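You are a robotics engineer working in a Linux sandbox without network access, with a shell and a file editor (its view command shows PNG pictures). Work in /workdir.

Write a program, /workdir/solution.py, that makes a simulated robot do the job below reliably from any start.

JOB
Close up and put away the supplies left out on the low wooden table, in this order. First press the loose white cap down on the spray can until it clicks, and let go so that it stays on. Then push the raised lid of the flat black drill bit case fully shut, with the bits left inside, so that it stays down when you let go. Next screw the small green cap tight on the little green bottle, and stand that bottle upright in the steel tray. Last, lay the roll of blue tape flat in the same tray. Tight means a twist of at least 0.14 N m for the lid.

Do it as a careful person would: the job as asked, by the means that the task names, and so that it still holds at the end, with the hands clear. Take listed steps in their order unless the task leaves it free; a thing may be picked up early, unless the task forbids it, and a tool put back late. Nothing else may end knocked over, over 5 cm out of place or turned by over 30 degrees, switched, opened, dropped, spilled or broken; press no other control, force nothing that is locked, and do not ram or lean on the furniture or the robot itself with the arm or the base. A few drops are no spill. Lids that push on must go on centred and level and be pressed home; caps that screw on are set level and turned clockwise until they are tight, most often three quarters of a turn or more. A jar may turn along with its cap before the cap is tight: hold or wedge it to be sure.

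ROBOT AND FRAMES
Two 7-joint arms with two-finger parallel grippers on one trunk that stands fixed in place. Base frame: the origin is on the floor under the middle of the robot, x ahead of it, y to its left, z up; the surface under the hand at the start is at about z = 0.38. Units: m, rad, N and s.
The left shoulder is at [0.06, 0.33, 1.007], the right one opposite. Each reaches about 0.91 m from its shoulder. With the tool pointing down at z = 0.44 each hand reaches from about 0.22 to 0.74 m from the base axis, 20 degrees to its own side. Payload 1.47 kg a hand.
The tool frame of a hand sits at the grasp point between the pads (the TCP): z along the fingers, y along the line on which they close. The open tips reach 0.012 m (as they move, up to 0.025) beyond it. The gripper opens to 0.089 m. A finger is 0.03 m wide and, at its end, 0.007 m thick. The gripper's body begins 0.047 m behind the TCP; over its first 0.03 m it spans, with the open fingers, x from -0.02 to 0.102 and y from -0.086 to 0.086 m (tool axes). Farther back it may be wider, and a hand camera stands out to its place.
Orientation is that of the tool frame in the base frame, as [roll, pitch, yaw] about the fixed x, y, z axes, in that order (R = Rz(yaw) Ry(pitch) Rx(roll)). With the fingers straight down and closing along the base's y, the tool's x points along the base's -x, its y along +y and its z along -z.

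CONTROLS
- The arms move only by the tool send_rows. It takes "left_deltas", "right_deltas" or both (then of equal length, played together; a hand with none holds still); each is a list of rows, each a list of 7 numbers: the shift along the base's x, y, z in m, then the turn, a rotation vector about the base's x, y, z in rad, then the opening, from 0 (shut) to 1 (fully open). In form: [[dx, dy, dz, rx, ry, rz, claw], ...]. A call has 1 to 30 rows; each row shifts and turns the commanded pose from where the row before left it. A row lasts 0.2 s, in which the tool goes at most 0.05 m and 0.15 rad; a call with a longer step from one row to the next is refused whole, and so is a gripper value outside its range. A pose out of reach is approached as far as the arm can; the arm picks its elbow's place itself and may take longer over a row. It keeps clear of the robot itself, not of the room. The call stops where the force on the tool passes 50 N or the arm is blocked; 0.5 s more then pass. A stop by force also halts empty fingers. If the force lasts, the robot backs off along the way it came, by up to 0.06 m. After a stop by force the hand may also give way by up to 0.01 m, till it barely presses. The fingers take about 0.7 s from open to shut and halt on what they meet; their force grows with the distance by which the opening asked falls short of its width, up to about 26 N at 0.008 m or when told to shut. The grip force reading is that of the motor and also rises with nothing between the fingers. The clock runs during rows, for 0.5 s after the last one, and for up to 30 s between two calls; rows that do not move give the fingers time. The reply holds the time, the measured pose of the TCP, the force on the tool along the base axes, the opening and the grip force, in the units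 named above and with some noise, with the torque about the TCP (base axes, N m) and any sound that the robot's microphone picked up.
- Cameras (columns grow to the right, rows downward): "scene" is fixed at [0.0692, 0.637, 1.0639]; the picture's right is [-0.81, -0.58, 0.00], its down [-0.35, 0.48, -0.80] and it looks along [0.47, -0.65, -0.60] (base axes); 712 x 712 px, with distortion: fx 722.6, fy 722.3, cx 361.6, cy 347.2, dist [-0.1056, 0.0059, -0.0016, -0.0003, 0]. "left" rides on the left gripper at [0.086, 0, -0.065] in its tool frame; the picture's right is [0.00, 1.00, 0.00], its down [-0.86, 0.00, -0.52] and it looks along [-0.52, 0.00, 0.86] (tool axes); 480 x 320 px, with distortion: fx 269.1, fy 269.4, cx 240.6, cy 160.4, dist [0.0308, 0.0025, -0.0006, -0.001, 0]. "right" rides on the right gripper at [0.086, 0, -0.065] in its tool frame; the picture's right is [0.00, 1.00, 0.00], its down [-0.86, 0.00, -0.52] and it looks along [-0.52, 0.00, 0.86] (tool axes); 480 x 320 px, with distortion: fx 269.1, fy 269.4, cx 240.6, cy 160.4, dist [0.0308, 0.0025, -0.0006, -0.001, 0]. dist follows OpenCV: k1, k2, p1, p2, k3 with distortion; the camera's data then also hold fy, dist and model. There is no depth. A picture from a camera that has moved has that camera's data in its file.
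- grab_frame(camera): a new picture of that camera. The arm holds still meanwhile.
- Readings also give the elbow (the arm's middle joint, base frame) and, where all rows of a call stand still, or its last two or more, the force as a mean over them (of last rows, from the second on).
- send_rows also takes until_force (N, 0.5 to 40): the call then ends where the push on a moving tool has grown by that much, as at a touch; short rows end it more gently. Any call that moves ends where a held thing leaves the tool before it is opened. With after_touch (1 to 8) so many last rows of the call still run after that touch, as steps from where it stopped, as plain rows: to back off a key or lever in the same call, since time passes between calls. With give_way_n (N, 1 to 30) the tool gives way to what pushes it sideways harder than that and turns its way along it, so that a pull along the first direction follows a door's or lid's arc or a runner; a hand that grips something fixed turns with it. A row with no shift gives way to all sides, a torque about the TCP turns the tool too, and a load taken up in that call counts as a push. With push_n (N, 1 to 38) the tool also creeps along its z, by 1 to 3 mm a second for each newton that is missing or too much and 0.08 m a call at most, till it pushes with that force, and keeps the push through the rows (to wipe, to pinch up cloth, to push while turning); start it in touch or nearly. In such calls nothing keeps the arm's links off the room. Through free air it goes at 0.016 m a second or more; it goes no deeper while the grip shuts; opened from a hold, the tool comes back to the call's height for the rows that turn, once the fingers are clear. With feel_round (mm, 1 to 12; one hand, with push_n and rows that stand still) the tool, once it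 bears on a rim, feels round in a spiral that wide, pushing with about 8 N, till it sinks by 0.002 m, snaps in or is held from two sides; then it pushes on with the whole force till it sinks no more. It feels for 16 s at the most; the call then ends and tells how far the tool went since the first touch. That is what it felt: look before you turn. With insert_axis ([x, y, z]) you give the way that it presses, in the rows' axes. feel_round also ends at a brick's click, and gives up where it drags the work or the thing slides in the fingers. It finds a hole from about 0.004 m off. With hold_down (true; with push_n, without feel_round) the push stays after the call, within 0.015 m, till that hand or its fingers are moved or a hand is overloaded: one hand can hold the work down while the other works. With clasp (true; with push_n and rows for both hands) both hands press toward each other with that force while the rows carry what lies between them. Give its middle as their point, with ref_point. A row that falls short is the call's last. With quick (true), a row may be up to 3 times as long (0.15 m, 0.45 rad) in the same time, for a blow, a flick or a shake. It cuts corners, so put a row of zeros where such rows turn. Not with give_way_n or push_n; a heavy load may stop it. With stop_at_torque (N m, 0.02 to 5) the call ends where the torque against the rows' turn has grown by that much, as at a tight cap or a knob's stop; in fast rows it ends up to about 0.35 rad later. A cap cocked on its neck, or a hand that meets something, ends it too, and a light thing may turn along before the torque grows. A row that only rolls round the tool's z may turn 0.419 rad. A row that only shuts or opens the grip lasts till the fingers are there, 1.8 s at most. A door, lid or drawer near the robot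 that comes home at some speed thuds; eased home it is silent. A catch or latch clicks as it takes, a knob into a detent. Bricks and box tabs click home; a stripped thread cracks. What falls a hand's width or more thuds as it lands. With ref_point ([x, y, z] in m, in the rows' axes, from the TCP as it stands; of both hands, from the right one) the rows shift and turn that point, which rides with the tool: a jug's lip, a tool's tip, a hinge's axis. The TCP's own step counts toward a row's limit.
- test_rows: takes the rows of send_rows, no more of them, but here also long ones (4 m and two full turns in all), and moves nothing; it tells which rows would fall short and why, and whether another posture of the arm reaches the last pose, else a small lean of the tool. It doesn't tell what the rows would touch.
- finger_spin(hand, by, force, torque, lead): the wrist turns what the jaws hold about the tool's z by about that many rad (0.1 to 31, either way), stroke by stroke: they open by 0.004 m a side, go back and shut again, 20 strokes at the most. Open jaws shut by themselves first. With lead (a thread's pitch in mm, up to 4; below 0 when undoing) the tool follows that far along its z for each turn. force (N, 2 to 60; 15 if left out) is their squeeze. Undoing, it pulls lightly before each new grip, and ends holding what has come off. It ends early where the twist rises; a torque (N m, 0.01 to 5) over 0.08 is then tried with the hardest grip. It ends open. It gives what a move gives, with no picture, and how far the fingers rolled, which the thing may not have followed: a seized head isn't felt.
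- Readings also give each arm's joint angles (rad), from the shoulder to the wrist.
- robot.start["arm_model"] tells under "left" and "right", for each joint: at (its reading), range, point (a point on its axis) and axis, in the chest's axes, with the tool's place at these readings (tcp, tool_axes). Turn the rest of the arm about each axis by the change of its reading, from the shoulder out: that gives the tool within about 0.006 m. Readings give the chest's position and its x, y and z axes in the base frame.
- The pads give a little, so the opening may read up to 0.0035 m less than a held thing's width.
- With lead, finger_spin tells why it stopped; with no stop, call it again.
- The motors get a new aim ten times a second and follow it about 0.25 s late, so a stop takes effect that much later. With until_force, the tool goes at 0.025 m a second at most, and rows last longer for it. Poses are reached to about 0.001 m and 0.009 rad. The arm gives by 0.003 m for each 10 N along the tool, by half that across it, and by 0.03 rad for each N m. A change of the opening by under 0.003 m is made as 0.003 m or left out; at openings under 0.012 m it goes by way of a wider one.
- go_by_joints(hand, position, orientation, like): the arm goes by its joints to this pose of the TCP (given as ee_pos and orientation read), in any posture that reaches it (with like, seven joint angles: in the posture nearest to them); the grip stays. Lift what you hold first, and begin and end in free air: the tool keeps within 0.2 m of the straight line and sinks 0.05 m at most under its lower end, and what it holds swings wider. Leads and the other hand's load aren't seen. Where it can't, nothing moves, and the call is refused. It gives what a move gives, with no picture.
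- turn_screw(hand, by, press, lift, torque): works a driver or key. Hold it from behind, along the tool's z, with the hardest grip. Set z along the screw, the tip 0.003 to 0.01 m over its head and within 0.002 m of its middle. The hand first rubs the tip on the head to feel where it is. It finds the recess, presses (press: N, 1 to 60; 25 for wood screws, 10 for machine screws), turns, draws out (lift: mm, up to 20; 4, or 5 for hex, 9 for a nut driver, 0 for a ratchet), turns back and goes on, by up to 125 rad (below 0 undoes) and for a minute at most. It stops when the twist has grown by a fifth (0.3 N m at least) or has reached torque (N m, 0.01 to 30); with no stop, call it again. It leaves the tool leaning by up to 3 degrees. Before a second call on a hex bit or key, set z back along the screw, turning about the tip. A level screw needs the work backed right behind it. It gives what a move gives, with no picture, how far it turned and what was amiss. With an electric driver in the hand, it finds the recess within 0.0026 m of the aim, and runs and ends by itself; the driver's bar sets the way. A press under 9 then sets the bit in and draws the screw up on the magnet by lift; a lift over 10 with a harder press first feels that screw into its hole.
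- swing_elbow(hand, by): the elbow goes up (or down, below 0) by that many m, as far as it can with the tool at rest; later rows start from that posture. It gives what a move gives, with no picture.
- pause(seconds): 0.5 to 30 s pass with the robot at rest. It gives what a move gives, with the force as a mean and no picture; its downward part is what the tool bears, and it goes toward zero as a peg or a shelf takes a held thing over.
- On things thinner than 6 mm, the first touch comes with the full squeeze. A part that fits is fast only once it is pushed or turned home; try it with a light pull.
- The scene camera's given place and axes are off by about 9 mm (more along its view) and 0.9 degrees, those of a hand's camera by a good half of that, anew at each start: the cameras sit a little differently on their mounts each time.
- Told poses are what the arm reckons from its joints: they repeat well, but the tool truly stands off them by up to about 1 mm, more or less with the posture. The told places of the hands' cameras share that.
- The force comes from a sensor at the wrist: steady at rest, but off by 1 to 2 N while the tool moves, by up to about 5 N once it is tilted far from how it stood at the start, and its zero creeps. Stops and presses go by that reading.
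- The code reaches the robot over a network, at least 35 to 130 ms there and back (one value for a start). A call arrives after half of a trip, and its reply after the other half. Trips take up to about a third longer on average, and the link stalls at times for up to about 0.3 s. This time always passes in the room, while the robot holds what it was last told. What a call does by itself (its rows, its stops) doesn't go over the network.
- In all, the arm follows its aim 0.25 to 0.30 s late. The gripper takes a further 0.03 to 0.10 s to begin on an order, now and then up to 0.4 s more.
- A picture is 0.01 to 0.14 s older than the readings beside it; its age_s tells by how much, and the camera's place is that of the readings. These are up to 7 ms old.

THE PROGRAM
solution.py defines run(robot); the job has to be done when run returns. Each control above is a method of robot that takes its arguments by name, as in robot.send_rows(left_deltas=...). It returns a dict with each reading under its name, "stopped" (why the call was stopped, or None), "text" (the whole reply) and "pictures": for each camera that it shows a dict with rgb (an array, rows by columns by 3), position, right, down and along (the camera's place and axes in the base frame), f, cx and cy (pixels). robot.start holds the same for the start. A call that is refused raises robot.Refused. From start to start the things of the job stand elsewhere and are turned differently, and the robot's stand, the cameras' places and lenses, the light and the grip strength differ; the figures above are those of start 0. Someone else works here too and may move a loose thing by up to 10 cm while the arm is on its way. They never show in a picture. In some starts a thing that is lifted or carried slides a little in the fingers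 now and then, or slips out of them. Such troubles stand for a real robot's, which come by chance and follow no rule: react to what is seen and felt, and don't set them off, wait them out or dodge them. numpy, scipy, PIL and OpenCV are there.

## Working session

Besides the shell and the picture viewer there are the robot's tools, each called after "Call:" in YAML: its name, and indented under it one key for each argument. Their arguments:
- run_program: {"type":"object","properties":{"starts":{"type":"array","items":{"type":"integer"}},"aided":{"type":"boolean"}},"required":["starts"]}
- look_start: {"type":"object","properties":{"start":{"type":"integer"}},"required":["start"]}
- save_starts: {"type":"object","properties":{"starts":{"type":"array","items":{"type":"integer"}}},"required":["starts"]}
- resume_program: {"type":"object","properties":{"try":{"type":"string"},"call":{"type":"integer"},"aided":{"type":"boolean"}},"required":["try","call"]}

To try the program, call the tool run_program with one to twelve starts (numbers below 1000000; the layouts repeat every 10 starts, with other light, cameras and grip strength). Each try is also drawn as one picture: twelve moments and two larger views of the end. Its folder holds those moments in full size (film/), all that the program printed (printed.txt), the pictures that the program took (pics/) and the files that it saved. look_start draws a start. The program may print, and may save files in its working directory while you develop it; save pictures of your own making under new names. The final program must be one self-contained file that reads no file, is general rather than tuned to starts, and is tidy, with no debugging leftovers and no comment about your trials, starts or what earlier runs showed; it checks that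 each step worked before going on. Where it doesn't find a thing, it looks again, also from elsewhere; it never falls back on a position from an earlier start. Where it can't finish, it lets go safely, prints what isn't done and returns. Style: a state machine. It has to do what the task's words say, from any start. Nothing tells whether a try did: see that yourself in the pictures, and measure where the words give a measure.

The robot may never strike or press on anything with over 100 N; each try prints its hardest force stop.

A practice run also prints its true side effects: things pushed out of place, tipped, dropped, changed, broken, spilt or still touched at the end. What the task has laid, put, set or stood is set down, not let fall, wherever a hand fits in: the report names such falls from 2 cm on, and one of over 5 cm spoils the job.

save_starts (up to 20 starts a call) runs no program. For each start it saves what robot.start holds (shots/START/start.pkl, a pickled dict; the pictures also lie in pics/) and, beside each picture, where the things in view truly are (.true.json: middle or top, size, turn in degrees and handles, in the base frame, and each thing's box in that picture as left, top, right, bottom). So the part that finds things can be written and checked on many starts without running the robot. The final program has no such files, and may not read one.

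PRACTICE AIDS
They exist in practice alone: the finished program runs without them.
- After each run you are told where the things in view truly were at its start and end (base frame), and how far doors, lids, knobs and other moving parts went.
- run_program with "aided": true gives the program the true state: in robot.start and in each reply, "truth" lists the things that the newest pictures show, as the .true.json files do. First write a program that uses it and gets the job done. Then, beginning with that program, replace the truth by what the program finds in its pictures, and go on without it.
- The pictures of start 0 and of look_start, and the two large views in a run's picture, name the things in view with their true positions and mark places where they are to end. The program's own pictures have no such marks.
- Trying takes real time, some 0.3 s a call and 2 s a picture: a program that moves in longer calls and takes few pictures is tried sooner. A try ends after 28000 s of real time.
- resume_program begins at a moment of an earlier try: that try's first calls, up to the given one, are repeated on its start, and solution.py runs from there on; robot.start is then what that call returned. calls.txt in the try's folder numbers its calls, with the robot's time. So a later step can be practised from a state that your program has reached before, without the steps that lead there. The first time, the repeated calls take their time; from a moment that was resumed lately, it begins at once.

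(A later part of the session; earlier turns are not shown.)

```bash
cd /workdir/dev; cat parts/a_head.py; cat parts/b_shapes.py
```

```text
"""Closes up the supplies on the low table and puts them away, as a state machine.

The hands' cameras find the things by fitting their shapes to edges. Each state of `Job` does one
step and checks it by sight, touch or sound; after a setback the hands are freed, the table is
surveyed anew, and the job goes on at the first step that is not done.

A hand's pose is [x, y, z, yaw, tilt]: yaw is the heading that points away from the hand's
camera, and tilt swings the fingers from straight down toward that heading. The fingers
always close along a level line, so a thing that is held stays upright at any yaw.
"""
import collections
import enum
import itertools
from dataclasses import dataclass, field, replace
from functools import partial

import cv2
import numpy as np
from scipy.spatial.transform import Rotation

TABLE, TABLE_DEPTH, WALL_GAP = 0.38, 0.43, 0.01
UP = np.array([0.0, 0.0, 1.0])
QUARTER = np.pi / 2
FULL = 0.0888
SHOULDER = {'left': np.array([0.06, 0.33, 1.007]), 'right': np.array([0.06, -0.33, 1.007])}
OUTWARD = {'left': 1.0, 'right': -1.0}

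CAN, WHITE_CAP, CASE = 'spray can', 'white cap', 'drill bit case'
BOTTLE, GREEN_CAP, TAPE, TRAY = 'bottle', 'green cap', 'tape', 'tray'
RADIUS = {CAN: 0.033, WHITE_CAP: 0.033, BOTTLE: 0.022, GREEN_CAP: 0.014, TAPE: 0.031}
HEIGHT = {CAN: 0.179, WHITE_CAP: 0.051, BOTTLE: 0.128, GREEN_CAP: 0.016, TAPE: 0.019}
CAP_SEAT = {CAN: 0.147, BOTTLE: 0.118}
NECK, COLLAR, BOTTLE_SHOULDER = 0.011, 0.1105, 0.105
# The height on a thing's axis at which the pads take it, and how far past the TCP that point lies.
GRASP = {WHITE_CAP: (0.038, 0.0), BOTTLE: (0.115, 0.018), GREEN_CAP: (0.0105, 0.018), TAPE: (0.011, 0.014)}
FALLEN_GRASP = {WHITE_CAP: (0.0255, 0.008), BOTTLE: (0.075, 0.012)}
CASE_SIZE = (0.028, 0.06, 0.02)
TRAY_FLOOR, TRAY_RIM = (0.071, 0.046, 0.004), (0.08, 0.055, 0.025)


class Setback(Exception):
    """A step did not work out; the job goes on from a fresh look."""


class NoWay(Setback):
    """No arm can get to where it is needed."""


# A reckoning that fails on what was seen is met like any other setback.
TROUBLES = (Setback, ArithmeticError, LookupError, ValueError)


@dataclass
class Thing:
    """Where a thing is: the middle of its foot, its turn, and the way its own top points."""
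    name: str
    at: np.ndarray
    yaw: float = 0.0
    axis: np.ndarray = field(default_factory=UP.copy)
    lid: float = 0.0
    closed: bool = False
    squeeze: float = 1.0

    @property
    def fallen(self):
        """By how many quarter turns it has tipped over: 1 on its side, 2 on its head."""
        return round(np.arccos(np.clip(self.axis[2], -1, 1)) / QUARTER)


def unit(v):
    return v / (np.linalg.norm(v, axis=-1, keepdims=True) + 1e-12)


def wrap(angle):
    return (angle + np.pi) % (2 * np.pi) - np.pi


def heading(yaw):
    return np.stack([np.cos(yaw), np.sin(yaw), np.zeros_like(yaw)], -1)


def turned(yaw):
    return Rotation.from_euler('z', yaw).as_matrix()


def apart(a, b):
    return np.linalg.norm(np.asarray(a)[..., :2] - np.asarray(b)[..., :2], axis=-1)


def grid(*values):
    return np.array(list(itertools.product(*values)), float)


def foot_height(name, fallen):
    return (RADIUS, HEIGHT)[abs(fallen) - 1][name] if fallen else 0.0


def posed(thing, fallen, yaw):
    """The thing on its place, turned to this heading and tipped over backward by so many quarter turns."""
    rise = foot_height(thing.name, fallen) - foot_height(thing.name, thing.fallen)
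    axis = np.cos(fallen * QUARTER) * UP - np.sin(fallen * QUARTER) * heading(yaw)
    return replace(thing, at=thing.at + rise * UP, yaw=wrap(yaw + np.pi * (fallen < 0)), axis=axis)


def pose_of(point, yaw, tilt):
    yaw, tilt, _ = np.broadcast_arrays(yaw, tilt, np.asarray(point)[..., 0])
    return np.concatenate([np.broadcast_to(point, yaw.shape + (3,)), yaw[..., None], tilt[..., None]], -1)


def moved(pose, shift=(0, 0, 0), up=0.0, yaw=0.0, tilt=0.0):
    return pose + pose_of(np.asarray(shift) + up * UP, yaw, tilt)


def tool_axes(pose):
    ahead, tilt = heading(pose[..., 3]), pose[..., 4, None]
    x = -np.cos(tilt) * ahead - np.sin(tilt) * UP
    z = np.sin(tilt) * ahead - np.cos(tilt) * UP
    return np.stack([x, np.cross(z, x), z], -1)


def drawn_back(pose, distance):
    return moved(pose, -distance * tool_axes(pose)[..., 2])


def tip_length(width):
    """How far the fingertips reach past the TCP at this opening."""
    return np.sqrt(0.055 ** 2 - (width / 2 - 0.0089) ** 2) - 0.030


# ---------------------------------------------------------------- shapes

# A paint says how a surface differs from wood in brightness, greenness and blueness.
PLAIN, DARK, LIGHT, GREEN, BLUE = np.float32([[0, 0, 0], [-1, 0, 0], [0.5, 0, 0], [0, 1, 0], [0, 0, 1]])
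RING = heading(np.arange(32) * np.pi / 16)
CEILING = 2.0


def lathe(paint, *rings):
    return np.concatenate([radius * RING + height * UP for radius, height in rings]), paint


def slab(paint, x, y, corner, *heights):
    rim = corner * RING + np.sign(RING + 0.01 * np.roll(RING, -8, 0)) * [x - corner, y - corner, 0]
    return np.concatenate([rim + height * UP for height in heights]), paint


def white_cap_shape(cap, foot=0.0):
    """The rounded edge of its top tells how high a lifted cap is, but is too soft to tell how far off it stands."""
    rim, top = (0.0328, foot), (0.0293, foot + 0.051)
    edge = [lathe(PLAIN, rim if cap.fallen == 2 else top)] if cap.at[2] > TABLE + 0.01 else []
    return [lathe(PLAIN, rim, (0.0317, foot + 0.048), top), *edge]


def green_cap_shape(_, foot=0.0):
    return [lathe(GREEN, (0.0136, foot), (0.0136, foot + 0.0155)), lathe(GREEN, (0.0136, foot + 0.0155))]


def tape_shape(_):
    return [lathe(BLUE, (0.031, 0.0), (0.031, 0.019)), lathe(BLUE, (0.031, 0.019)), lathe(BLUE, (0.0183, 0.019))]


def can_shape(can):
    body = [lathe(PLAIN, (0.032, 0.0), (0.032, 0.133)), lathe(BLUE, (0.032, 0.133), (0.032, 0.147))]
    dome = [lathe(PLAIN, (0.032, 0.147), (0.0125, 0.166)), lathe(PLAIN, (0.013, 0.167)),
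            lathe(PLAIN, (0.008, 0.167), (0.008, 0.177))]
    return body + (white_cap_shape(can, 0.147) if can.closed else dome)


def bottle_shape(bottle):
    body = [lathe(GREEN, (0.021, 0.0), (0.021, 0.0285)), lathe(DARK / 2, (0.021, 0.0285), (0.021, 0.0755)),
            lathe(GREEN, (0.021, 0.0755), (0.021, 0.086), (0.012, 0.11)), lathe(GREEN, (0.0135, 0.1115))]
    neck = [lathe(GREEN, (0.0105, 0.1115), (0.0105, 0.128)), lathe(GREEN + DARK, (0.0095, 0.128))]
    return body + (green_cap_shape(bottle, 0.1155) if bottle.closed else neck)


def case_shape(case):
    hinge, swing = np.multiply(CASE_SIZE, [1, 0, 1]), Rotation.from_euler('y', case.lid)
    tab = grid([-0.0355, -0.027], [-0.0145, 0.0145], [0.021, 0.024])
    lid, _ = slab(DARK, 0.027, 0.059, 0.002, 0.02, 0.025)
    box = slab(DARK, 0.0275, 0.059, 0.002, 0.0, 0.0195)
    return [box] + [(hinge + swing.apply(part - hinge), DARK) for part in (tab, lid)]


def tray_shape(_):
    return [slab(LIGHT, 0.0805, 0.0555, 0.0215, 0.0235), slab(DARK / 2, 0.0775, 0.0525, 0.0185, 0.0235)]


SHAPES = {CAN: can_shape, BOTTLE: bottle_shape, CASE: case_shape, TRAY: tray_shape, TAPE: tape_shape,
          GREEN_CAP: green_cap_shape, WHITE_CAP: white_cap_shape}


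def parts_of(thing):
    """The thing as convex parts (corners, paint) in the base frame, from the bottom up."""
    ahead = unit(np.cross(heading(thing.yaw + QUARTER), thing.axis))
    axes = np.array([ahead, thing.squeeze * np.cross(thing.axis, ahead), thing.axis])
    return [(thing.at + corners @ axes, paint) for corners, paint in SHAPES[thing.name](thing)]


def outline(view, parts, count):
    """About so many points on the edges that these parts show in a view: places, normals, steps in paint, spacing."""
    hulls = []
    for corners, _ in parts:
        pixels = view.project(corners)
        order = cv2.convexHull(pixels, returnPoints=False)[:, 0]
        order = np.append(order, order[0])
        sides = np.diff(pixels[order], axis=0)
        way = np.append(0.0, np.cumsum(np.linalg.norm(sides, axis=1)))
        hulls.append((corners[order], pixels[order[:-1]], unit(sides[:, ::-1] * [1, -1]), way))
    spacing, rows = 0.6 * sum(way[-1] for *_, way in hulls) / count + 1e-3, []
    for k, (corners, _, normals, way) in enumerate(hulls):
        at = np.arange(spacing / 2, way[-1], spacing)
        rows.append(np.column_stack([*(np.interp(at, way, column) for column in corners.T),
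                                     normals[np.searchsorted(way, at) - 1], np.full(len(at), k)]))
    rows = np.concatenate(rows)
    points, normals, own = rows[:, :3], rows[:, 3:5], rows[:, 5].astype(int)
    pixels, beyond = view.project(points), np.zeros((len(rows), 3))
    shown = np.ones(len(rows), bool)
    for k, (_, corners, sides, _) in enumerate(hulls):
        on, past = ((p @ sides.T - np.sum(corners * sides, 1)).max(1) for p in (pixels, pixels + 2 * normals))
        shown &= (own >= k) | (on > 0.5)
        beyond[(own != k) & (past < 0)] = parts[k][1]
    steps = np.array([paint for _, paint in parts])[own] - beyond
    return np.float32(points[shown]), np.float32(normals[shown]), np.float32(steps[shown]), spacing


class Matcher:
    """Fits the shape of one thing to the edges in some views, leaving out what other things hide."""

    def __init__(self, views, others, held=False):
        self.views, self.depths = views, []
        parts = sorted((corners for other in others for corners, _ in parts_of(other)), key=lambda c: c[:, 2].max())
        for view in views:
            depth = np.full_like(view.clear, CEILING)
            for corners in parts:
                view.hide(depth, corners, CEILING - corners[:, 2].max() - 0.01)
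            for corners, _ in parts_of(view.load) if view.load and not held else ():
                view.hide(depth, corners, 0.0)
            self.depths.append(depth * view.clear * (1 - view.burnt))

    def fits(self, thing, shifts, blur, count):
        """For each view: how much of the shifted thing's outline is borne out, how much could be, and its spacing."""
        parts, shifts = parts_of(thing), np.float32(shifts)[:, None]
        for view, depth in zip(self.views, self.depths):
            points, normals, steps, spacing = outline(view, parts, count)
            pixels = view.project(points + shifts)
            shown = sample(depth, pixels) + points[:, 2] > CEILING
            if shown.any():
                x, y = normals.T
                edges = sample(view.edges[blur], pixels)
                fits = edges[..., 0] * (x * x - y * y) + edges[..., 1] * 2 * x * y
                painted, weights = steps.any(1), np.linalg.norm(steps, axis=1)
                outward = (1 + blur) * normals[painted]
                inner, outer = (sample(view.tints, pixels[:, painted] + side * outward) for side in (-1, 1))
                agrees = np.einsum('spc,pc->sp', inner - outer, unit(steps[painted]))
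                fits[:, painted] += weights[painted] * np.tanh(agrees / 0.4)
                yield np.sum(fits * shown, 1), shown @ (1 + weights), spacing

    def scores(self, thing, shifts, blur, count):
        """How well the thing fits (at most 1) when shifted by each of these."""
        fit, most = np.zeros(len(shifts)), 0.2 * count * np.sqrt(len(self.views))
        for borne_out, shown, _ in self.fits(thing, shifts, blur, count):
            fit, most = fit + borne_out, most + shown
        return fit / most

    def guesses(self, variants, places, step, count):
        """The best few of these variants of a thing, each at its own one of these places."""
        rows, tiles = [np.zeros((0, 5))], np.floor(places[:, :2] / (24 * step)) @ [1, 1000]
        for variant, tile in itertools.product(range(len(variants)), np.unique(tiles)):
            near = places[tiles == tile] + variants[variant].at
            scores = self.scores(replace(variants[variant], at=near.mean(0)), near - near.mean(0), COARSE, 40)
            rows.append(np.column_stack([scores, near, np.full(len(near), variant)]))
        rows, found = np.concatenate(rows), []
        while len(rows) and len(found) < count:
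            best = rows[rows[:, 0].argmax()]
            found.append(replace(variants[int(best[4])], at=best[1:4]))
            rows = rows[(apart(rows[:, 1:], best[1:]) > 1.5 * step) | (np.abs(rows[:, 4] - best[4]) > 1)]
        return found

    def refined(self, thing, freedom, blurs=(3.0, 2.0, 1.5, 1.0, 0.8, 0.8)):
        """Draws the thing onto the nearest edges. Each row of `freedom` is a likely shift and turn of it."""
        done, offsets = np.zeros(len(freedom)), np.arange(-9, 9.1, 0.5, dtype=np.float32)
        for blur in blurs:
            parts, square, pull = parts_of(thing), np.eye(len(freedom)), -done
            for view, depth in zip(self.views, self.depths):
                points, normals, steps, _ = outline(view, parts, 160)
                pixels = view.project(points)
                line = pixels[:, None] + offsets[:, None] * normals[:, None]
                tints = sample(view.tints, line)
                fall = tints[:, :-2] - tints[:, 2:]
                size = np.linalg.norm(fall, axis=-1)
                peaks = (size >= np.roll(size, 1, 1)) & (size > np.roll(size, -1, 1))
                peaks &= sample(depth, line[:, 1:-1]) + points[:, 2:] > CEILING
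                agrees = np.einsum('ptc,pc->pt', unit(fall), steps)
                strong = peaks * size ** 2 / (size ** 2 + 4 * EDGE ** 2)
                likely = strong * np.exp(agrees - offsets[1:-1] ** 2 / (2 * blur ** 2))
                likely /= likely.sum(1, keepdims=True) + 0.1
                moves = 0.01 * (freedom[:, None, :3] + np.cross(freedom[:, None, 3:], points - thing.at))
                slopes = np.sum((view.project(points + moves) - view.project(np.float64(points))) * normals, -1) / 0.01
                square = square + 0.2 * (slopes * likely.sum(1)) @ slopes.T
                pull = pull + 0.2 * slopes @ (likely @ offsets[1:-1])
            change = 1.3 * np.linalg.solve(square, pull)
            done, (shift, turn) = done + change, np.split(change @ freedom, 2)
            axis = Rotation.from_rotvec(turn).apply(thing.axis)
            thing = replace(thing, at=thing.at + shift, yaw=thing.yaw + turn[2], axis=axis)
        return thing

    def score(self, thing):
        return self.scores(thing, np.zeros((1, 3)), FINE, 160)[0]

    def evidence(self, thing):
        """The length of edge that speaks for the thing, less what speaks against it."""
        fits = self.fits(thing, np.zeros((1, 3)), FINE, 240)
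        return sum(spacing * (fit[0] - 0.35 * most[0]) for fit, most, spacing in fits)
```

```bash
cd /workdir/dev; cat parts/b_vision.py
```

```text
# ---------------------------------------------------------------- sight

# What a fit has to score where the thing was last seen. Elsewhere it needs STRANGE more;
# a thing that has been missed though it stayed put is hard to make out, and needs FAINT less.
LEAST_SCORE = {TRAY: 0.42, CAN: 0.27, BOTTLE: 0.36, CASE: 0.44, TAPE: 0.48, GREEN_CAP: 0.42, WHITE_CAP: 0.3}
STRANGE, FAINT = 0.07, 0.1
BODY_OF = {WHITE_CAP: CAN, GREEN_CAP: BOTTLE}
LID_ANGLES = (0.0, 0.25, 0.6, 1.0, 1.4, 1.75, 2.05)
ALL_ROUND = np.arange(24) * np.pi / 12
SLIDING = np.diag([0.01, 0.01, 0, 0, 0, 0.1])[[0, 1, 5]]


def states_of(thing):
    """The thing open and closed, as far as it can be either."""
    if thing.name == CASE:
        return [replace(thing, lid=lid, closed=lid == 0) for lid in LID_ANGLES]
    return [replace(thing, closed=closed) for closed in ((False, True) if thing.name in CAP_SEAT else (False,))]


def end_for_end(thing):
    far = replace(thing, at=thing.at + HEIGHT[thing.name] * thing.axis * [1, 1, 0])
    return posed(far, 2 - thing.fallen, thing.yaw + np.pi * thing.fallen)


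def held_as_seen(view, pivot, resting):
    """The load of a view as it truly lies, or None.

    While it rests on the table its height is known. Once it is lifted it slides up or down
    between the pads far more easily than forth or back, and only the bottle is long enough to swing.
    """
    held, matcher = view.load, Matcher([view], [], held=True)
    ahead, across, _ = turned(held.yaw).T
    long = held.name == BOTTLE
    spread = [0.002, 0.002, 0.0] if resting else [0.0015 if long else 0.0002, 0.0005, 0.004]
    freedom = np.vstack([np.pad(np.diag(spread) @ [ahead, across, UP], ((0, 0), (0, 3))),
                         0.02 * (long and not resting) * np.append(np.cross(across, held.at - pivot), across)])
    slides = grid(np.arange(-0.008, 0.0081, 0.002), [0.0] if resting else np.arange(-0.02, 0.0141, 0.002)) @ [ahead, UP]

    def doubt(slide):
        return (10 if long or resting else 30) * np.abs(slide @ ahead) + 2 * np.abs(slide @ UP)

    likely = np.argsort(doubt(slides) - matcher.scores(held, slides, COARSE, 80))[:5]
    fits = [matcher.refined(replace(held, at=held.at + slide), freedom) for slide in [0.0, *slides[likely]]]
    best = max(fits, key=lambda fit: matcher.score(fit) - doubt(fit.at - held.at))
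    best.score = matcher.score(best)  #DEV
    return best if matcher.score(best) > 0.2 else None


class Sight:
    """Takes pictures with the hands' cameras and keeps what the room knows up to date."""

    def __init__(self, robot, room):
        self.robot, self.room, self.things = robot, room, room.things
        self.mounts = {side: np.zeros(6) for side in SHOULDER}
        self.missed, self.faint, self.dropped, self.suspects = set(), set(), set(), {}

    def look(self, arm, resting=False):
        """A new view from this hand. If it holds something, that is measured again too."""
        reply = self.robot.grab_frame(camera=arm.side)
        fingers = finger_corners(arm.pose[:3], arm.axes, arm.read('opening'))
        view = View(reply['pictures'][arm.side], self.mounts[arm.side], fingers, arm.load and arm.load.held(arm))
        record(self, arm, reply)  #DEV
        if arm.load:
            self.inspect_load(arm, view, resting)
        return view

    def find_wall(self, views):
        self.room.wall = wall_line(views)
        if not self.room.wall:
            raise Setback('the back edge of the table is not to be seen')

    def places(self, middle, reach, step):
        """Points of the table top round a middle."""
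        offsets = np.arange(-(reach // step), reach // step + 1) * step
        places = grid(middle[0] + offsets, middle[1] + offsets, [TABLE])
        depth = self.room.wall[1] - places @ heading(self.room.wall[0])
        on_table = (depth > 0) & (depth < TABLE_DEPTH + 0.02) & (places[:, 0] > 0.18)
        return places[on_table & (apart(places, middle) < reach)]

    def locate(self, name, views, middle, reach, was=None, shut=False):
        """The best fit of a thing within reach of a place, and by how much it scores over the least.

        With `was`, the thing is taken to be turned much like that; with `shut`, to be closed unless it is plainly open.
        """
        matcher = Matcher(views, [thing for thing in self.things.values() if thing.name not in (name, TRAY)])
        distance = min(view.eye[2] for view in views) - TABLE - HEIGHT.get(name, 0) / 2
        step = (0.017 if name in (CASE, TRAY) else 0.014) * max(distance, 0.08)
        yaws = {TRAY: np.arange(20) * np.pi / 20, CASE: ALL_ROUND}.get(name, [0.0])
        if was and (len(yaws) > 1 or was.fallen == 1):
            yaws = was.yaw + np.array([-0.1, 0.0, 0.1])
        postures = [(was.fallen if was else 0, yaw) for yaw in yaws]
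        if name in self.dropped and not was:
            postures += [(1, yaw) for yaw in ALL_ROUND]
        states = states_of(Thing(name, np.zeros(3)))[::5 if name == CASE else 1]
        places = self.places(middle, reach, step)
        if name != TRAY and TRAY in self.things:
            places = places[self.room.free_radius(places, [name, TRAY]) > RADIUS.get(name, CASE_SIZE[0]) - 0.012]
            places[:, 2] += TRAY_FLOOR[2] * self.room.over_tray(places)
        variants = [posed(state, *posture) for state in states for posture in postures]
        guesses = matcher.guesses(variants, places, step, 3 if was else 6) + ([was] if was else [])
        if not guesses:
            return None, -1.0
        freedom = SLIDING[:3 if len(postures) > 1 else 2]
        best = max((matcher.refined(guess, freedom) for guess in guesses), key=matcher.score)
        ways = [replace(best, yaw=wrap(best.yaw + flip)) for flip in ((0.0, np.pi) if name == CASE else (0.0,))]
        if name in self.dropped and not was:
            ways.append(end_for_end(best))
        fits = [matcher.refined(state, freedom) for way in ways for state in states_of(way)]
        best = max(fits, key=lambda fit: matcher.evidence(fit) * (1.15 if shut and fit.closed else 1.0))
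        report(self, views, best, [matcher.score(best)] + [matcher.evidence(fit) / (abs(matcher.evidence(best)) + 1) for fit in fits if len(fits) > 1], reach)  #DEV
        return best, matcher.score(best) - LEAST_SCORE[name] + (FAINT * (name in self.faint) if was else -STRANGE)

    def note(self, thing):
        """Keeps where a thing is. The tray keeps the nearer of its two like turns; a cap lying about is not on."""
        if thing.name == TRAY and TRAY in self.things:
            thing.yaw = self.things[TRAY].yaw + wrap(2 * (thing.yaw - self.things[TRAY].yaw)) / 2
        self.things[thing.name] = thing
        for cap, body in BODY_OF.items():
            if cap in self.things and body in self.things:
                self.things[body].closed = False

    def accept(self, name, thing, margin):
        """Keeps a new fit of a known thing if it is good enough. Returns whether it was."""
        if margin < 0:
            self.missed.add(name)
            return False
        if name in self.missed and apart(thing.at, self.things[name].at) < 0.004:
            self.faint.add(name)
        self.missed.discard(name)
        self.note(thing)
        return True

    def confirm(self, name, view, within=0.006):
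        """Whether a thing is still where it was, give or take a little; its place is made more exact."""
        was = self.things[name]
        thing, margin = self.locate(name, [view], was.at, within + 0.002, was)
        now = replace(was, at=thing.at, yaw=thing.yaw, axis=thing.axis)
        return apart(now.at, was.at) < within and self.accept(name, now, margin)

    def find(self, name, views, anywhere=False, expected=False):
        """Looks for a thing where it was and then all round there. Returns whether it was found.

        A thing is expected where the hand has just left it; there a faint likeness will do.
        """
        was = self.things[name]
        thing, margin = self.locate(name, views, was.at, 0.012, was)
        fits = [(thing, margin + FAINT * expected)]
        if anywhere or margin < STRANGE + FAINT * (name in self.faint):
            fits.append(self.locate(name, views, was.at, 0.15))
        return self.accept(name, *max(fits, key=lambda fit: fit[1]))

    def survey(self, views):
        """Finds everything on the table anew. A cap that is nowhere else has to be seen on its can or bottle.

        A faint likeness will do for a thing that was known, or was suspected in other views, at the same place.
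        """
        first = not self.room.footprints
        if first:
            calibrate(views, self.room.wall)
            self.room.wall = wall_line(views) or self.room.wall
        else:
            self.dropped |= {name for name in FALLEN_GRASP if name in self.missed or name not in self.things}
        before, self.suspects, missing = {**self.suspects, **self.things}, {}, []
        for name in set(self.things) - {TRAY}:
            del self.things[name]
        for name in LEAST_SCORE:
            body = self.things.get(BODY_OF.get(name))
            capped = body is not None and body.closed
            if capped and self.room.felt_shut[body.name]:
                continue
            thing, margin = self.locate(name, views, (0.45, 0.0), 0.65, shut=self.room.felt_shut[name])
            again = thing and name in before and apart(thing.at, before[name].at) < 0.005
            if margin > (0.15 if capped else -STRANGE - FAINT if again else 0.0):
                self.note(thing)
            elif not capped:
                missing.append(name)
                self.suspects.update({name: thing} if thing else {})
        if missing:
            raise Setback(f'the {missing[0]} is not to be seen')
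        if first:
            self.room.footprints = [thing.at for thing in self.things.values()]
            self.room.bolts = self.bolts(views)

    def bolts(self, views):
        """Stretches of the tray's long wall (both ends, in its frame) where small parts break up the edges."""
        tray, along = self.things[TRAY], np.arange(-0.048, 0.0481, 0.002)
        local = np.array([[grid(along, [side * y], [0.012]) for y in (0.042, 0.024)] for side in (-1, 1)])
        rough, seen = 0.0, 1e-6
        for view in views:
            pixels = view.project(tray.at + local @ turned(tray.yaw).T)
            grey, clear = sample(view.tints, pixels)[..., 0], sample(view.clear, pixels).min(-1, keepdims=True)
            rough, seen = rough + clear * np.tanh(np.abs(np.gradient(grey, axis=-1)) / 0.1), seen + clear
        excess = cv2.blur(-np.diff(rough / seen, axis=1)[:, 0], (7, 1))
        side = np.clip(excess, 0, None).sum(1).argmax()
        found = np.pad(excess[side] > max(0.5 * excess.max(), 0.1), 1)
        print('    bolts', np.clip(excess, 0, None).sum(1), local[side, 0, np.flatnonzero(np.diff(found)).reshape(-1, 2) - [0, 1], 0].tolist())  #DEV
        return local[side, 0, np.flatnonzero(np.diff(found)).reshape(-1, 2) - [0, 1]]

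    def inspect_load(self, arm, view, resting):
        """Measures how the load lies in the hand."""
        held = held_as_seen(view, arm.pose[:3], resting)
        report_load(self, arm, view, held)  #DEV
        if held:
            arm.load.foot = (held.at - arm.pose[:3]) @ arm.axes
            swing = np.cross(view.load.axis, held.axis) @ heading(held.yaw + QUARTER)
            if abs(swing) > 0.035:
                arm.load.level += np.arcsin(swing)
            view.load = held
```

```bash
cd /workdir/dev; sed -n 1,450p parts/d_job.py
```

```text
# ---------------------------------------------------------------- the job

TRAVEL = 0.64
TILTS = (0.0, 0.15, 0.3, 0.45, 0.6)
LEAN = 0.65
STROKE = 0.4
TIGHT = 0.22
ELBOW_UP, ELBOW_OUT, HOLDER_ELBOWS = 0.2, 1.0, (-0.15, 0.1, -0.4, 0.35)
# Where each hand looks over the table from: x, y, the turn of its wrist, and its tilt.
OUTLOOKS = {'left': ((0.55, 0.12, 0.15, -0.05), (0.45, 0.08, 1.9, -0.3), (0.55, 0.12, 3.6, -0.1)),
            'right': ((0.33, -0.36, 0.35, -0.2), (0.39, -0.08, 1.9, -0.3), (0.49, -0.12, 3.6, -0.1))}


def yaws_of(side):
    return OUTWARD[side] * np.arange(-1.5, 5.4, 0.15)


def descent(poses, *heights):
    """Paths that come down on the poses from these heights above them."""
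    return np.stack([moved(poses, up=height) for height in heights], -2)


def hold_path(spot, yaw, tilt):
    """How a slanted hand comes down behind the bottle and in round its body."""
    grip = drawn_back(pose_of(spot + 0.068 * UP, yaw, tilt), 0.012)
    back = -heading(grip[..., 3])
    return np.stack([moved(grip, 0.03 * back, 0.22, 0.0, -0.2), moved(grip, 0.03 * back, 0.14, 0.0, -0.25),
                     moved(grip, 0.03 * back, 0.08, 0.0, -0.15), moved(grip, 0.025 * back, 0.01), grip], -2)


def screw_path(spot, yaw):
    """How the other hand, facing the one that holds, comes down on the neck and makes a stroke."""
    seated = grasp_of(GREEN_CAP, 0.0).pose_at(spot + CAP_SEAT[BOTTLE] * UP, yaw + np.pi)
    return np.stack([moved(seated, up=0.05, yaw=STROKE), moved(seated, yaw=STROKE), seated,
                     moved(seated, yaw=-STROKE)], -2)


def aside_of(hold):
    """Where the screwing hand swings its elbow out of the way of the arm that holds, and back."""
    return pose_of(np.array([0.52, hold[-1, 1] + 0.2, TRAVEL + 0.01]), hold[-1, 3] + np.pi, 0.0)


def shortlist(options, count):
    """The best few options (cost, arm, path) that differ from each other."""
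    chosen = []
    for cost, arm, path in sorted((o for o in options if np.isfinite(o[0])), key=lambda o: o[0]):
        gaps = [np.abs((path - like) * [10, 10, 10, 1, 3]).max() for _, other, like in chosen if other is arm]
        if min(gaps, default=np.inf) >= 0.4:
            chosen.append((cost, arm, path))
            if len(chosen) == count:
                break
    return chosen


class State(enum.Enum):
    SURVEY = enum.auto()
    SET_UPRIGHT = enum.auto()
    FETCH_WHITE_CAP = enum.auto()
    FIT_WHITE_CAP = enum.auto()
    PRESS_WHITE_CAP = enum.auto()
    SHUT_CASE = enum.auto()
    STAGE_BOTTLE = enum.auto()
    FETCH_GREEN_CAP = enum.auto()
    HOLD_BOTTLE = enum.auto()
    SEAT_GREEN_CAP = enum.auto()
    TIGHTEN = enum.auto()
    STOW_BOTTLE = enum.auto()
    STOW_TAPE = enum.auto()
    CHECK = enum.auto()
    RECOVER = enum.auto()
    GIVE_UP = enum.auto()
    END = enum.auto()


class Job:
    """The state machine: each state is a method of the same name that returns the next state.

    `hold` is the path on which the right hand came to hold the bottle, while it does;
    `awkward` lists the places at which that hold has failed.
    """

    def __init__(self, robot):
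        self.link = Link(robot)
        self.left, self.right = Arm(self.link, 'left'), Arm(self.link, 'right')
        self.arms = (self.left, self.right)
        self.room = Room()
        self.room.parking = {arm.side: arm.home for arm in self.arms}
        self.things, self.felt_shut = self.room.things, self.room.felt_shut
        self.sight = Sight(robot, self.room)
        self.hold = None
        self.awkward = []
        self.screwed = 0.0
        self.setbacks = 0

    def run(self):
        state = State.SURVEY
        while state is not State.END:
            print(state.name.lower().replace('_', ' '))
            try:
                state = getattr(self, state.name.lower())()
            except TROUBLES as setback:
                print(f'  setback: {setback}')
                self.setbacks += 1
                state = State.RECOVER if self.setbacks <= 7 else State.GIVE_UP

    def open_steps(self):
        """The steps that are not done, in their order, each with the state that begins it."""
        def stowed(name):
            return name in self.things and TRAY in self.things and self.room.in_tray(name)

        def closed(name):
            return name in self.things and self.things[name].closed

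        def fast(name):
            return closed(name) and self.felt_shut[name]

        steps = [(not thing.fallen, State.SET_UPRIGHT, f'the {name} has fallen over')
                 for name, thing in self.things.items()]
        steps += [(closed(CAN), State.FETCH_WHITE_CAP, 'the white cap is not on the can'),
                  (fast(CAN), State.PRESS_WHITE_CAP, 'the white cap is not pressed home'),
                  (fast(CASE), State.SHUT_CASE, 'the drill bit case is not shut'),
                  (fast(BOTTLE), State.STAGE_BOTTLE, 'the green cap is not tight on the bottle'),
                  (stowed(BOTTLE), State.STOW_BOTTLE, 'the bottle does not stand in the tray'),
                  (stowed(TAPE), State.STOW_TAPE, 'the tape does not lie in the tray')]
        return [(state, words) for done, state, words in steps if not done]

    def next_step(self):
        return next((state for state, _ in self.open_steps()), State.CHECK)

    # -------------------------------------------------- getting there

    def other(self, arm):
        return self.right if arm is self.left else self.left

    def routes(self, arm, goal):
        """Clear ways to a pose, two at each height, the shortest first. Loads go low, empty hands high."""
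        start = arm.aim
        near = apart(start, goal) < 0.04 and abs(start[3] - goal[3]) < 0.4
        if arm.load or near:
            lowest = min(start[2], goal[2])
        else:
            lowest = TRAVEL if self.hold is None else min(start[2], TRAVEL)
        vias = [None, *grid(np.arange(0.34, 0.6, 0.06), np.arange(-0.36, 0.37, 0.06))]
        ways = []
        for height, via in itertools.product(np.arange(lowest, max(lowest, 0.72) + 0.01, 0.03), vias):
            way = [moved(pose, up=max(0.0, height - pose[2])) for pose in (start, goal)]
            if via is not None:
                share = apart(start, via) / (apart(start, via) + apart(via, goal) + 1e-9)
                way.insert(1, np.concatenate([via, (way[0] + share * (way[1] - way[0]))[2:]]))
            length = sum(apart(a, b) for a, b in zip(way, way[1:]))
            ways.append((length + 3 * height + 0.03 * len(way), height, way + [goal]))
        found = collections.Counter()
        for _, height, way in sorted(ways, key=lambda item: item[0]):
            poses = sampled([start] + way)
            if found[height] < 4 and np.isfinite(reach_cost(arm.side, poses[len(poses) // 10:])).all():
                gaps = self.room.gaps(arm.side, poses, arm.span, load=arm.load)
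                gaps = np.column_stack([gaps, arm.gap_to(self.other(arm), poses)])
                needed = np.minimum(0.025, np.minimum(gaps[0], gaps[-1]) - 0.002)
                if (gaps.min(0) > needed).all() and gaps[-1, -1] > 0:
                    found[height] += 1
                    if found[height] in (1, 4):
                        yield way

    def round_trip(self, arm, path, gap=0.015):
        """An arm's links along a path, if it can follow that and get back to its parking place unwound; else None."""
        back = [moved(path[-1], up=max(0.0, TRAVEL - path[-1][2])), self.room.parking[arm.side]]
        if self.hold is not None:
            back = []
        trail, links = arm.trail(arm.joints, [arm.aim, *path, *back], self.room, gap=gap)
        return None if trail is None or back and abs(trail[-1, 4]) > 0.6 else links

    def can_follow(self, arm, path):
        """Whether an arm can make the round trip along a path, clear of the other arm."""
        links, other = self.round_trip(arm, path), self.other(arm)
        if links is None:
            return False
        gaps = link_gap(links, other.chain.links(other.joints))
        return gaps.min() > min(0.02, gaps[0] - 0.005) and self.link.fits({arm.side: arm.long_rows(path)})

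    def travel(self, arm, path):
        """Goes to the first pose of a path if the arm can also follow the rest. Returns whether it did."""
        for way in self.routes(arm, path[0]):
            if self.can_follow(arm, [*way, *path[1:]]):
                arm.go(*way)
                return True
        return False

    def find_berths(self):
        """Chooses each arm's home and parking place, little farther out than it or a thing has been."""
        yaw, offset = self.room.wall
        for arm in self.arms:
            out = OUTWARD[arm.side]
            farthest = max(out * place[1] for place in (arm.start, *self.room.footprints))
            poses = raised(arm.side, 0.42, out * np.arange(min(farthest, 0.33), -0.2, -0.01), -0.2)
            arm.home = poses[np.argmax(offset - poses[:, :3] @ heading(yaw) > 0.16)]
            poses = raised(arm.side, 0.39, arm.home[1] + out * np.arange(0.1, -0.1, -0.01))
            self.room.parking[arm.side] = poses[np.argmax(self.room.gaps(arm.side, poses, FULL)[:, 1:].min(-1) > 0.06)]

    def park(self, arm):
        goal = self.room.parking[arm.side]
        if np.abs(arm.pose - goal).max() > 0.05 and not self.travel(arm, [goal]):
            arm.go(moved(arm.aim, up=max(0.0, 0.7 - arm.pose[2]), tilt=-arm.aim[4]))
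            if not self.travel(arm, [goal]):
                print('  setback (note) by joints')  #DEV
                if arm.gap_by_joints(arm.joints, self.room) < 0.005:
                    raise Setback(f'the {arm.side} hand finds no way back')
                arm.straighten()
                arm.go(goal)

    def make_way(self, arm):
        other = self.other(arm)
        if not other.load and not (self.hold is not None and other is self.right):
            self.park(other)

    def travel_to_best(self, options):
        """Goes to the start of the best option that can be followed. Returns its arm and path, or None."""
        for _, arm, path in shortlist(options, 10):
            self.make_way(arm)
            print('    try', arm.side, 'cost %.2f' % _, path[-1])  #DEV
            if self.travel(arm, path):
                return arm, path
        return None

    def unwind(self, *arms):
        """Parks both hands, and gives these arms their plain posture."""
        for arm in sorted(self.arms, key=lambda arm: -arm.pose[2]):
            self.park(arm)
        for arm in arms:
            arm.go(arm.home)
            arm.straighten()

    def reach(self, plan, what):
        """Goes to the start of the best of a plan's options, if need be by way of the arms' plain posture."""
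        chosen = self.travel_to_best(plan())
        if not chosen and self.hold is None:
            print('  setback (note) unwind', what)  #DEV
            self.unwind(*self.arms)
            chosen = self.travel_to_best(plan())
        if not chosen:
            raise NoWay(f'no clear way to the {what}')
        return chosen

    def options(self, arm, paths, width, skip=(), extra=0.0, load=None):
        """The paths as options (cost, arm, path), the best first."""
        cost = self.room.cost(arm.side, paths, width, skip, load) + extra
        cost += 0.12 * np.abs(paths[:, 0, 3] - arm.pose[3]) + np.abs(paths[:, -1, 4])
        return [(cost[i], arm, paths[i]) for i in np.argsort(cost)]

    def approach(self, name, plan):
        """Brings a hand over a thing and looks at it there, starting anew if it is not where it was."""
        for _ in range(4):
            was = self.things[name]
            arm, path = self.reach(plan, name)
            if not self.sight.find(name, [self.sight.look(arm)]):
                self.search(name, arm)
                continue
            now = self.things[name]
            if now.fallen != was.fallen:
                raise Setback(f'the {name} does not lie as it seemed to')
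            if apart(was.at, now.at) < 0.008 and abs(wrap(was.yaw - now.yaw)) < 0.1:
                return arm, moved(path, now.at - was.at)
            print('    MOVED', name, was.at, now.at)  #DEV
        raise Setback(f'the {name} does not stay put')

    def overlook(self, arm, point, twist, tilt):
        """The view, if it is to be had, from high over a place with the wrist turned by so much."""
        offsets = np.arange(-0.16, 0.17, 0.04)
        spots = grid(point[0] + offsets, point[1] + offsets, [0.74])
        poses = pose_of(spots, bearing(arm.side, spots) + OUTWARD[arm.side] * twist, tilt)[:, None]
        there = self.travel_to_best(self.options(arm, poses, FULL, extra=15 * apart(spots, point)))
        if not there: print('  setback (note) no outlook')  #DEV
        return [self.sight.look(arm)] if there else []

    def look_round(self):
        """Looks at the whole table with both hands, each from four places, and finds everything on it."""
        if not self.room.wall:
            self.sight.find_wall([self.sight.look(arm) for arm in self.arms])
            self.find_berths()
        views, aside = [], 0.2 * (self.setbacks % 3)
        for arm in self.arms:
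            arm.go(pose_of(arm.home[:3], arm.aim[3] + bearing(arm.side, arm.home) - bearing(arm.side, arm.aim), 0.0))
            arm.straighten()
            views.append(self.sight.look(arm))
        for arm in self.arms:
            for x, y, twist, tilt in OUTLOOKS[arm.side]:
                views += self.overlook(arm, (x, y + aside / 8), twist + aside, tilt)
            if self.travel(arm, [arm.home]):
                arm.straighten()
            self.park(arm)
        self.sight.survey(views)
        self.find_berths()

    def search(self, name, arm):
        """Looks for a thing from higher up, from one side after another."""
        start, views = arm.aim, []
        for ahead, turn in ((0.0, 0.0), (0.09, 0.0), (0.03, 1.2), (0.03, -1.2), (-0.08, 0.0)):
            if self.travel(arm, [moved(start, ahead * heading(start[3]), up=0.72 - start[2], yaw=turn)]):
                views.append(self.sight.look(arm))
                if self.sight.find(name, views, anywhere=True):
                    return
        raise Setback(f'the {name} is not to be seen')

    def close_in(self, arm, name, poses, force=3.5):
        """Feels its way through poses toward a thing. Returns whether the way was free and the thing stayed put."""
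        start = self.things[name].at
        for pose in poses:
            touched = arm.feel(moved(pose, self.things[name].at - start), force=force)
            if touched or not self.sight.confirm(name, self.sight.look(arm)):
                return False
        return True

    # -------------------------------------------------- taking and setting down

    def placings(self, arm, load, points, hover, yaws=None):
        """Paths, at every yaw or at these, on which a load is set on one of these points."""
        yaws = yaws_of(arm.side) if yaws is None else yaws
        poses = load.pose_at(np.atleast_2d(points)[:, None], yaws).reshape(-1, 5)
        return descent(poses, hover, hover / 2, 0.015, 0.0)

    def delivery_cost(self, arm, grasp, deliveries):
        """What the first delivery costs that an arm can make straight from a grasp; more if it has to unwind first."""
        for rank, (cost, _, path) in enumerate(deliveries):
            lifted = moved(grasp[-1], up=path[0, 2] - grasp[-1, 2])
            if self.round_trip(arm, [*grasp, lifted, *path], 0.02) is not None:
                return cost + 0.3 * rank
        return deliveries[0][0] + 4

    def grasp_options(self, arm, load, onward):
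        """Options for taking a thing as this load with this arm, counting what its delivery would then cost."""
        name, thing = load.name, self.things[load.name]
        deliveries = shortlist(onward(arm, load), 6)
        if not deliveries:
            return []
        along = thing.yaw + np.pi * (np.arange(-4, 4, 2) + (load.fallen < 0)) if thing.fallen == 1 else None
        paths = self.placings(arm, load, thing.at, 0.07, along)
        extra = 0.06 * np.abs(paths[:, 0, 3] - deliveries[0][2][0, 3]) + 4 * load.level * (HEIGHT[name] < 0.03)
        extra += self.room.cost(arm.side, paths[:, -1:], load.width, [name]) / 2
        grasps = self.options(arm, paths, min(load.width + 0.024, FULL), [name], extra)
        least, _, grasp = grasps[0]
        if not np.isfinite(least):
            return []
        delivery = self.delivery_cost(arm, grasp, deliveries)
        return [(cost + delivery, arm, path) for cost, _, path in grasps]

    def take(self, name, onward, arms=None, tilts=TILTS):
        """Picks a thing up. `onward` gives the options for delivering a given load with a given arm."""
        def plan():
            thing = self.things[name]
            loads = [grasp_of(name, tilt, thing.closed, thing.fallen) for tilt in tilts]
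            loads += [grasp_of(name, tilt, thing.closed, -1) for tilt in tilts if thing.fallen == 1 and tilt < 0.5]
            ways = itertools.product(arms or self.arms, loads)
            return [option for arm, load in ways for option in self.grasp_options(arm, load, onward)]

        for _ in range(3):
            self.left.width = self.right.width = FULL
            arm, path = self.approach(name, plan)
            thing = self.things[name]
            fallen = round(np.cos(path[-1, 3] - thing.yaw)) if thing.fallen == 1 else thing.fallen
            load = grasp_of(name, path[-1, 4], thing.closed, fallen)
            arm.width = min(load.width + 0.024, FULL)
            if self.close_in(arm, name, path[1::2]):
                arm.settle(load.pose_at(self.things[name].at, path[-1, 3]))
                width = arm.grip(0.0)
                gripped = -0.2 * load.width - 0.002 < width - load.width < 0.008
                if gripped and self.lift(arm, replace(load, width=width)):
                    return arm
                arm.grip(load.width + 0.024)
            arm.go(moved(arm.aim, up=path[0, 2] - arm.aim[2]))
        raise Setback(f'the {name} cannot be gripped')

    def lift(self, arm, load):
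        """Lifts what the fingers have shut on. Returns whether it came along; else it is back on the table."""
        thing, grasp = self.things.pop(load.name), arm.aim
        arm.load = replace(load, foot=(thing.at - arm.pose[:3]) @ arm.axes * [1, 0, 1])
        self.sight.look(arm, resting=True)
        arm.go(moved(grasp, up=0.025))
        self.sight.look(arm)
        if arm.foot[2] - thing.at[2] > 0.017:
            return True
        arm.feel(grasp, force=3.0)
        self.things[load.name] = thing
        return False

    def lower(self, arm, point, yaw, clearance, base=None):
        """Lowers the load on a point, which may lie on another thing. Returns whether something bore it."""
        arm.settle(arm.load.pose_at(point + clearance * UP, yaw))
        view = self.sight.look(arm)
        if base:
            was = self.things[base].at
            if not self.sight.confirm(base, view):
                return False
            point = point + self.things[base].at - was
        arm.settle(arm.load.pose_at(point + clearance * UP, yaw))
        touched = arm.feel(arm.load.pose_at(point - 0.012 * UP, yaw), force=3.0)
        if abs(arm.foot[2] - point[2]) > 0.003:
            self.sight.look(arm)
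        print('    lowered', touched, 'height %.1f' % (1000 * (arm.foot[2] - point[2])))  #DEV
        return touched

    def set_down(self, arm, path, base=None):
        """Sets the load down at the end of a path, lets go and draws back. Returns whether it came down there."""
        load, yaw, floor = arm.load, path[-1, 3], TABLE + (TRAY_FLOOR[2] if base else 0.0)
        point = path[-1, :3] + tool_axes(path[-1]) @ load.foot
        point[2] = floor + foot_height(load.name, load.fallen)
        touched = self.lower(arm, point, yaw, 0.03, base)
        tips = spheres_at(arm.side, arm.pose, load.width)[0][:, 2].min() - 0.004
        if not touched or min(arm.foot[2] - point[2], tips - floor) > (0.005 if base else 0.012):
            arm.go(moved(arm.aim, up=max(0.0, path[0, 2] - arm.aim[2])))
            return False
        thing = Thing(load.name, np.append(arm.foot[:2], floor), closed=load.closed)
        self.things[load.name] = posed(thing, load.fallen, yaw * (load.fallen % 2))
        arm.grip(load.release)
        arm.go(moved(arm.aim, up=0.07))
        arm.grip(FULL)
        view = self.sight.look(arm)
        if base:
            self.sight.find(base, [view])
        if not self.sight.find(load.name, [view], expected=True):
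            raise Setback(f'the {load.name} is not where it was put')
        return True

    def table_options(self, arm, load, spots):
        paths = self.placings(arm, load, spots + foot_height(load.name, load.fallen) * UP, 0.03)
        return self.options(arm, paths, load.release, load=load)

    def set_on_table(self, arm, onward):
        name = arm.load.name
        for _ in range(3):
            _, path = self.reach(lambda: onward(arm, arm.load), f'place for the {name}')
            if self.set_down(arm, path):
                return
        raise Setback(f'the {name} cannot be set down')

    def fetch(self, name, onward):
        """Picks a thing up for delivery. If no one grip serves, it is first moved to where either arm gets at it."""
        try:
            return self.take(name, onward)
        except NoWay:
            print('  setback (note) relay', name)  #DEV
            relay = partial(self.table_options, spots=self.easy_spots(name, self.arms))
            self.set_on_table(self.take(name, relay), relay)
            return self.take(name, onward)

    def shift(self, name, spots):
        """Moves a thing to one of these places on the table."""
        onward = partial(self.table_options, spots=spots)
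        self.set_on_table(self.fetch(name, onward), onward)
```

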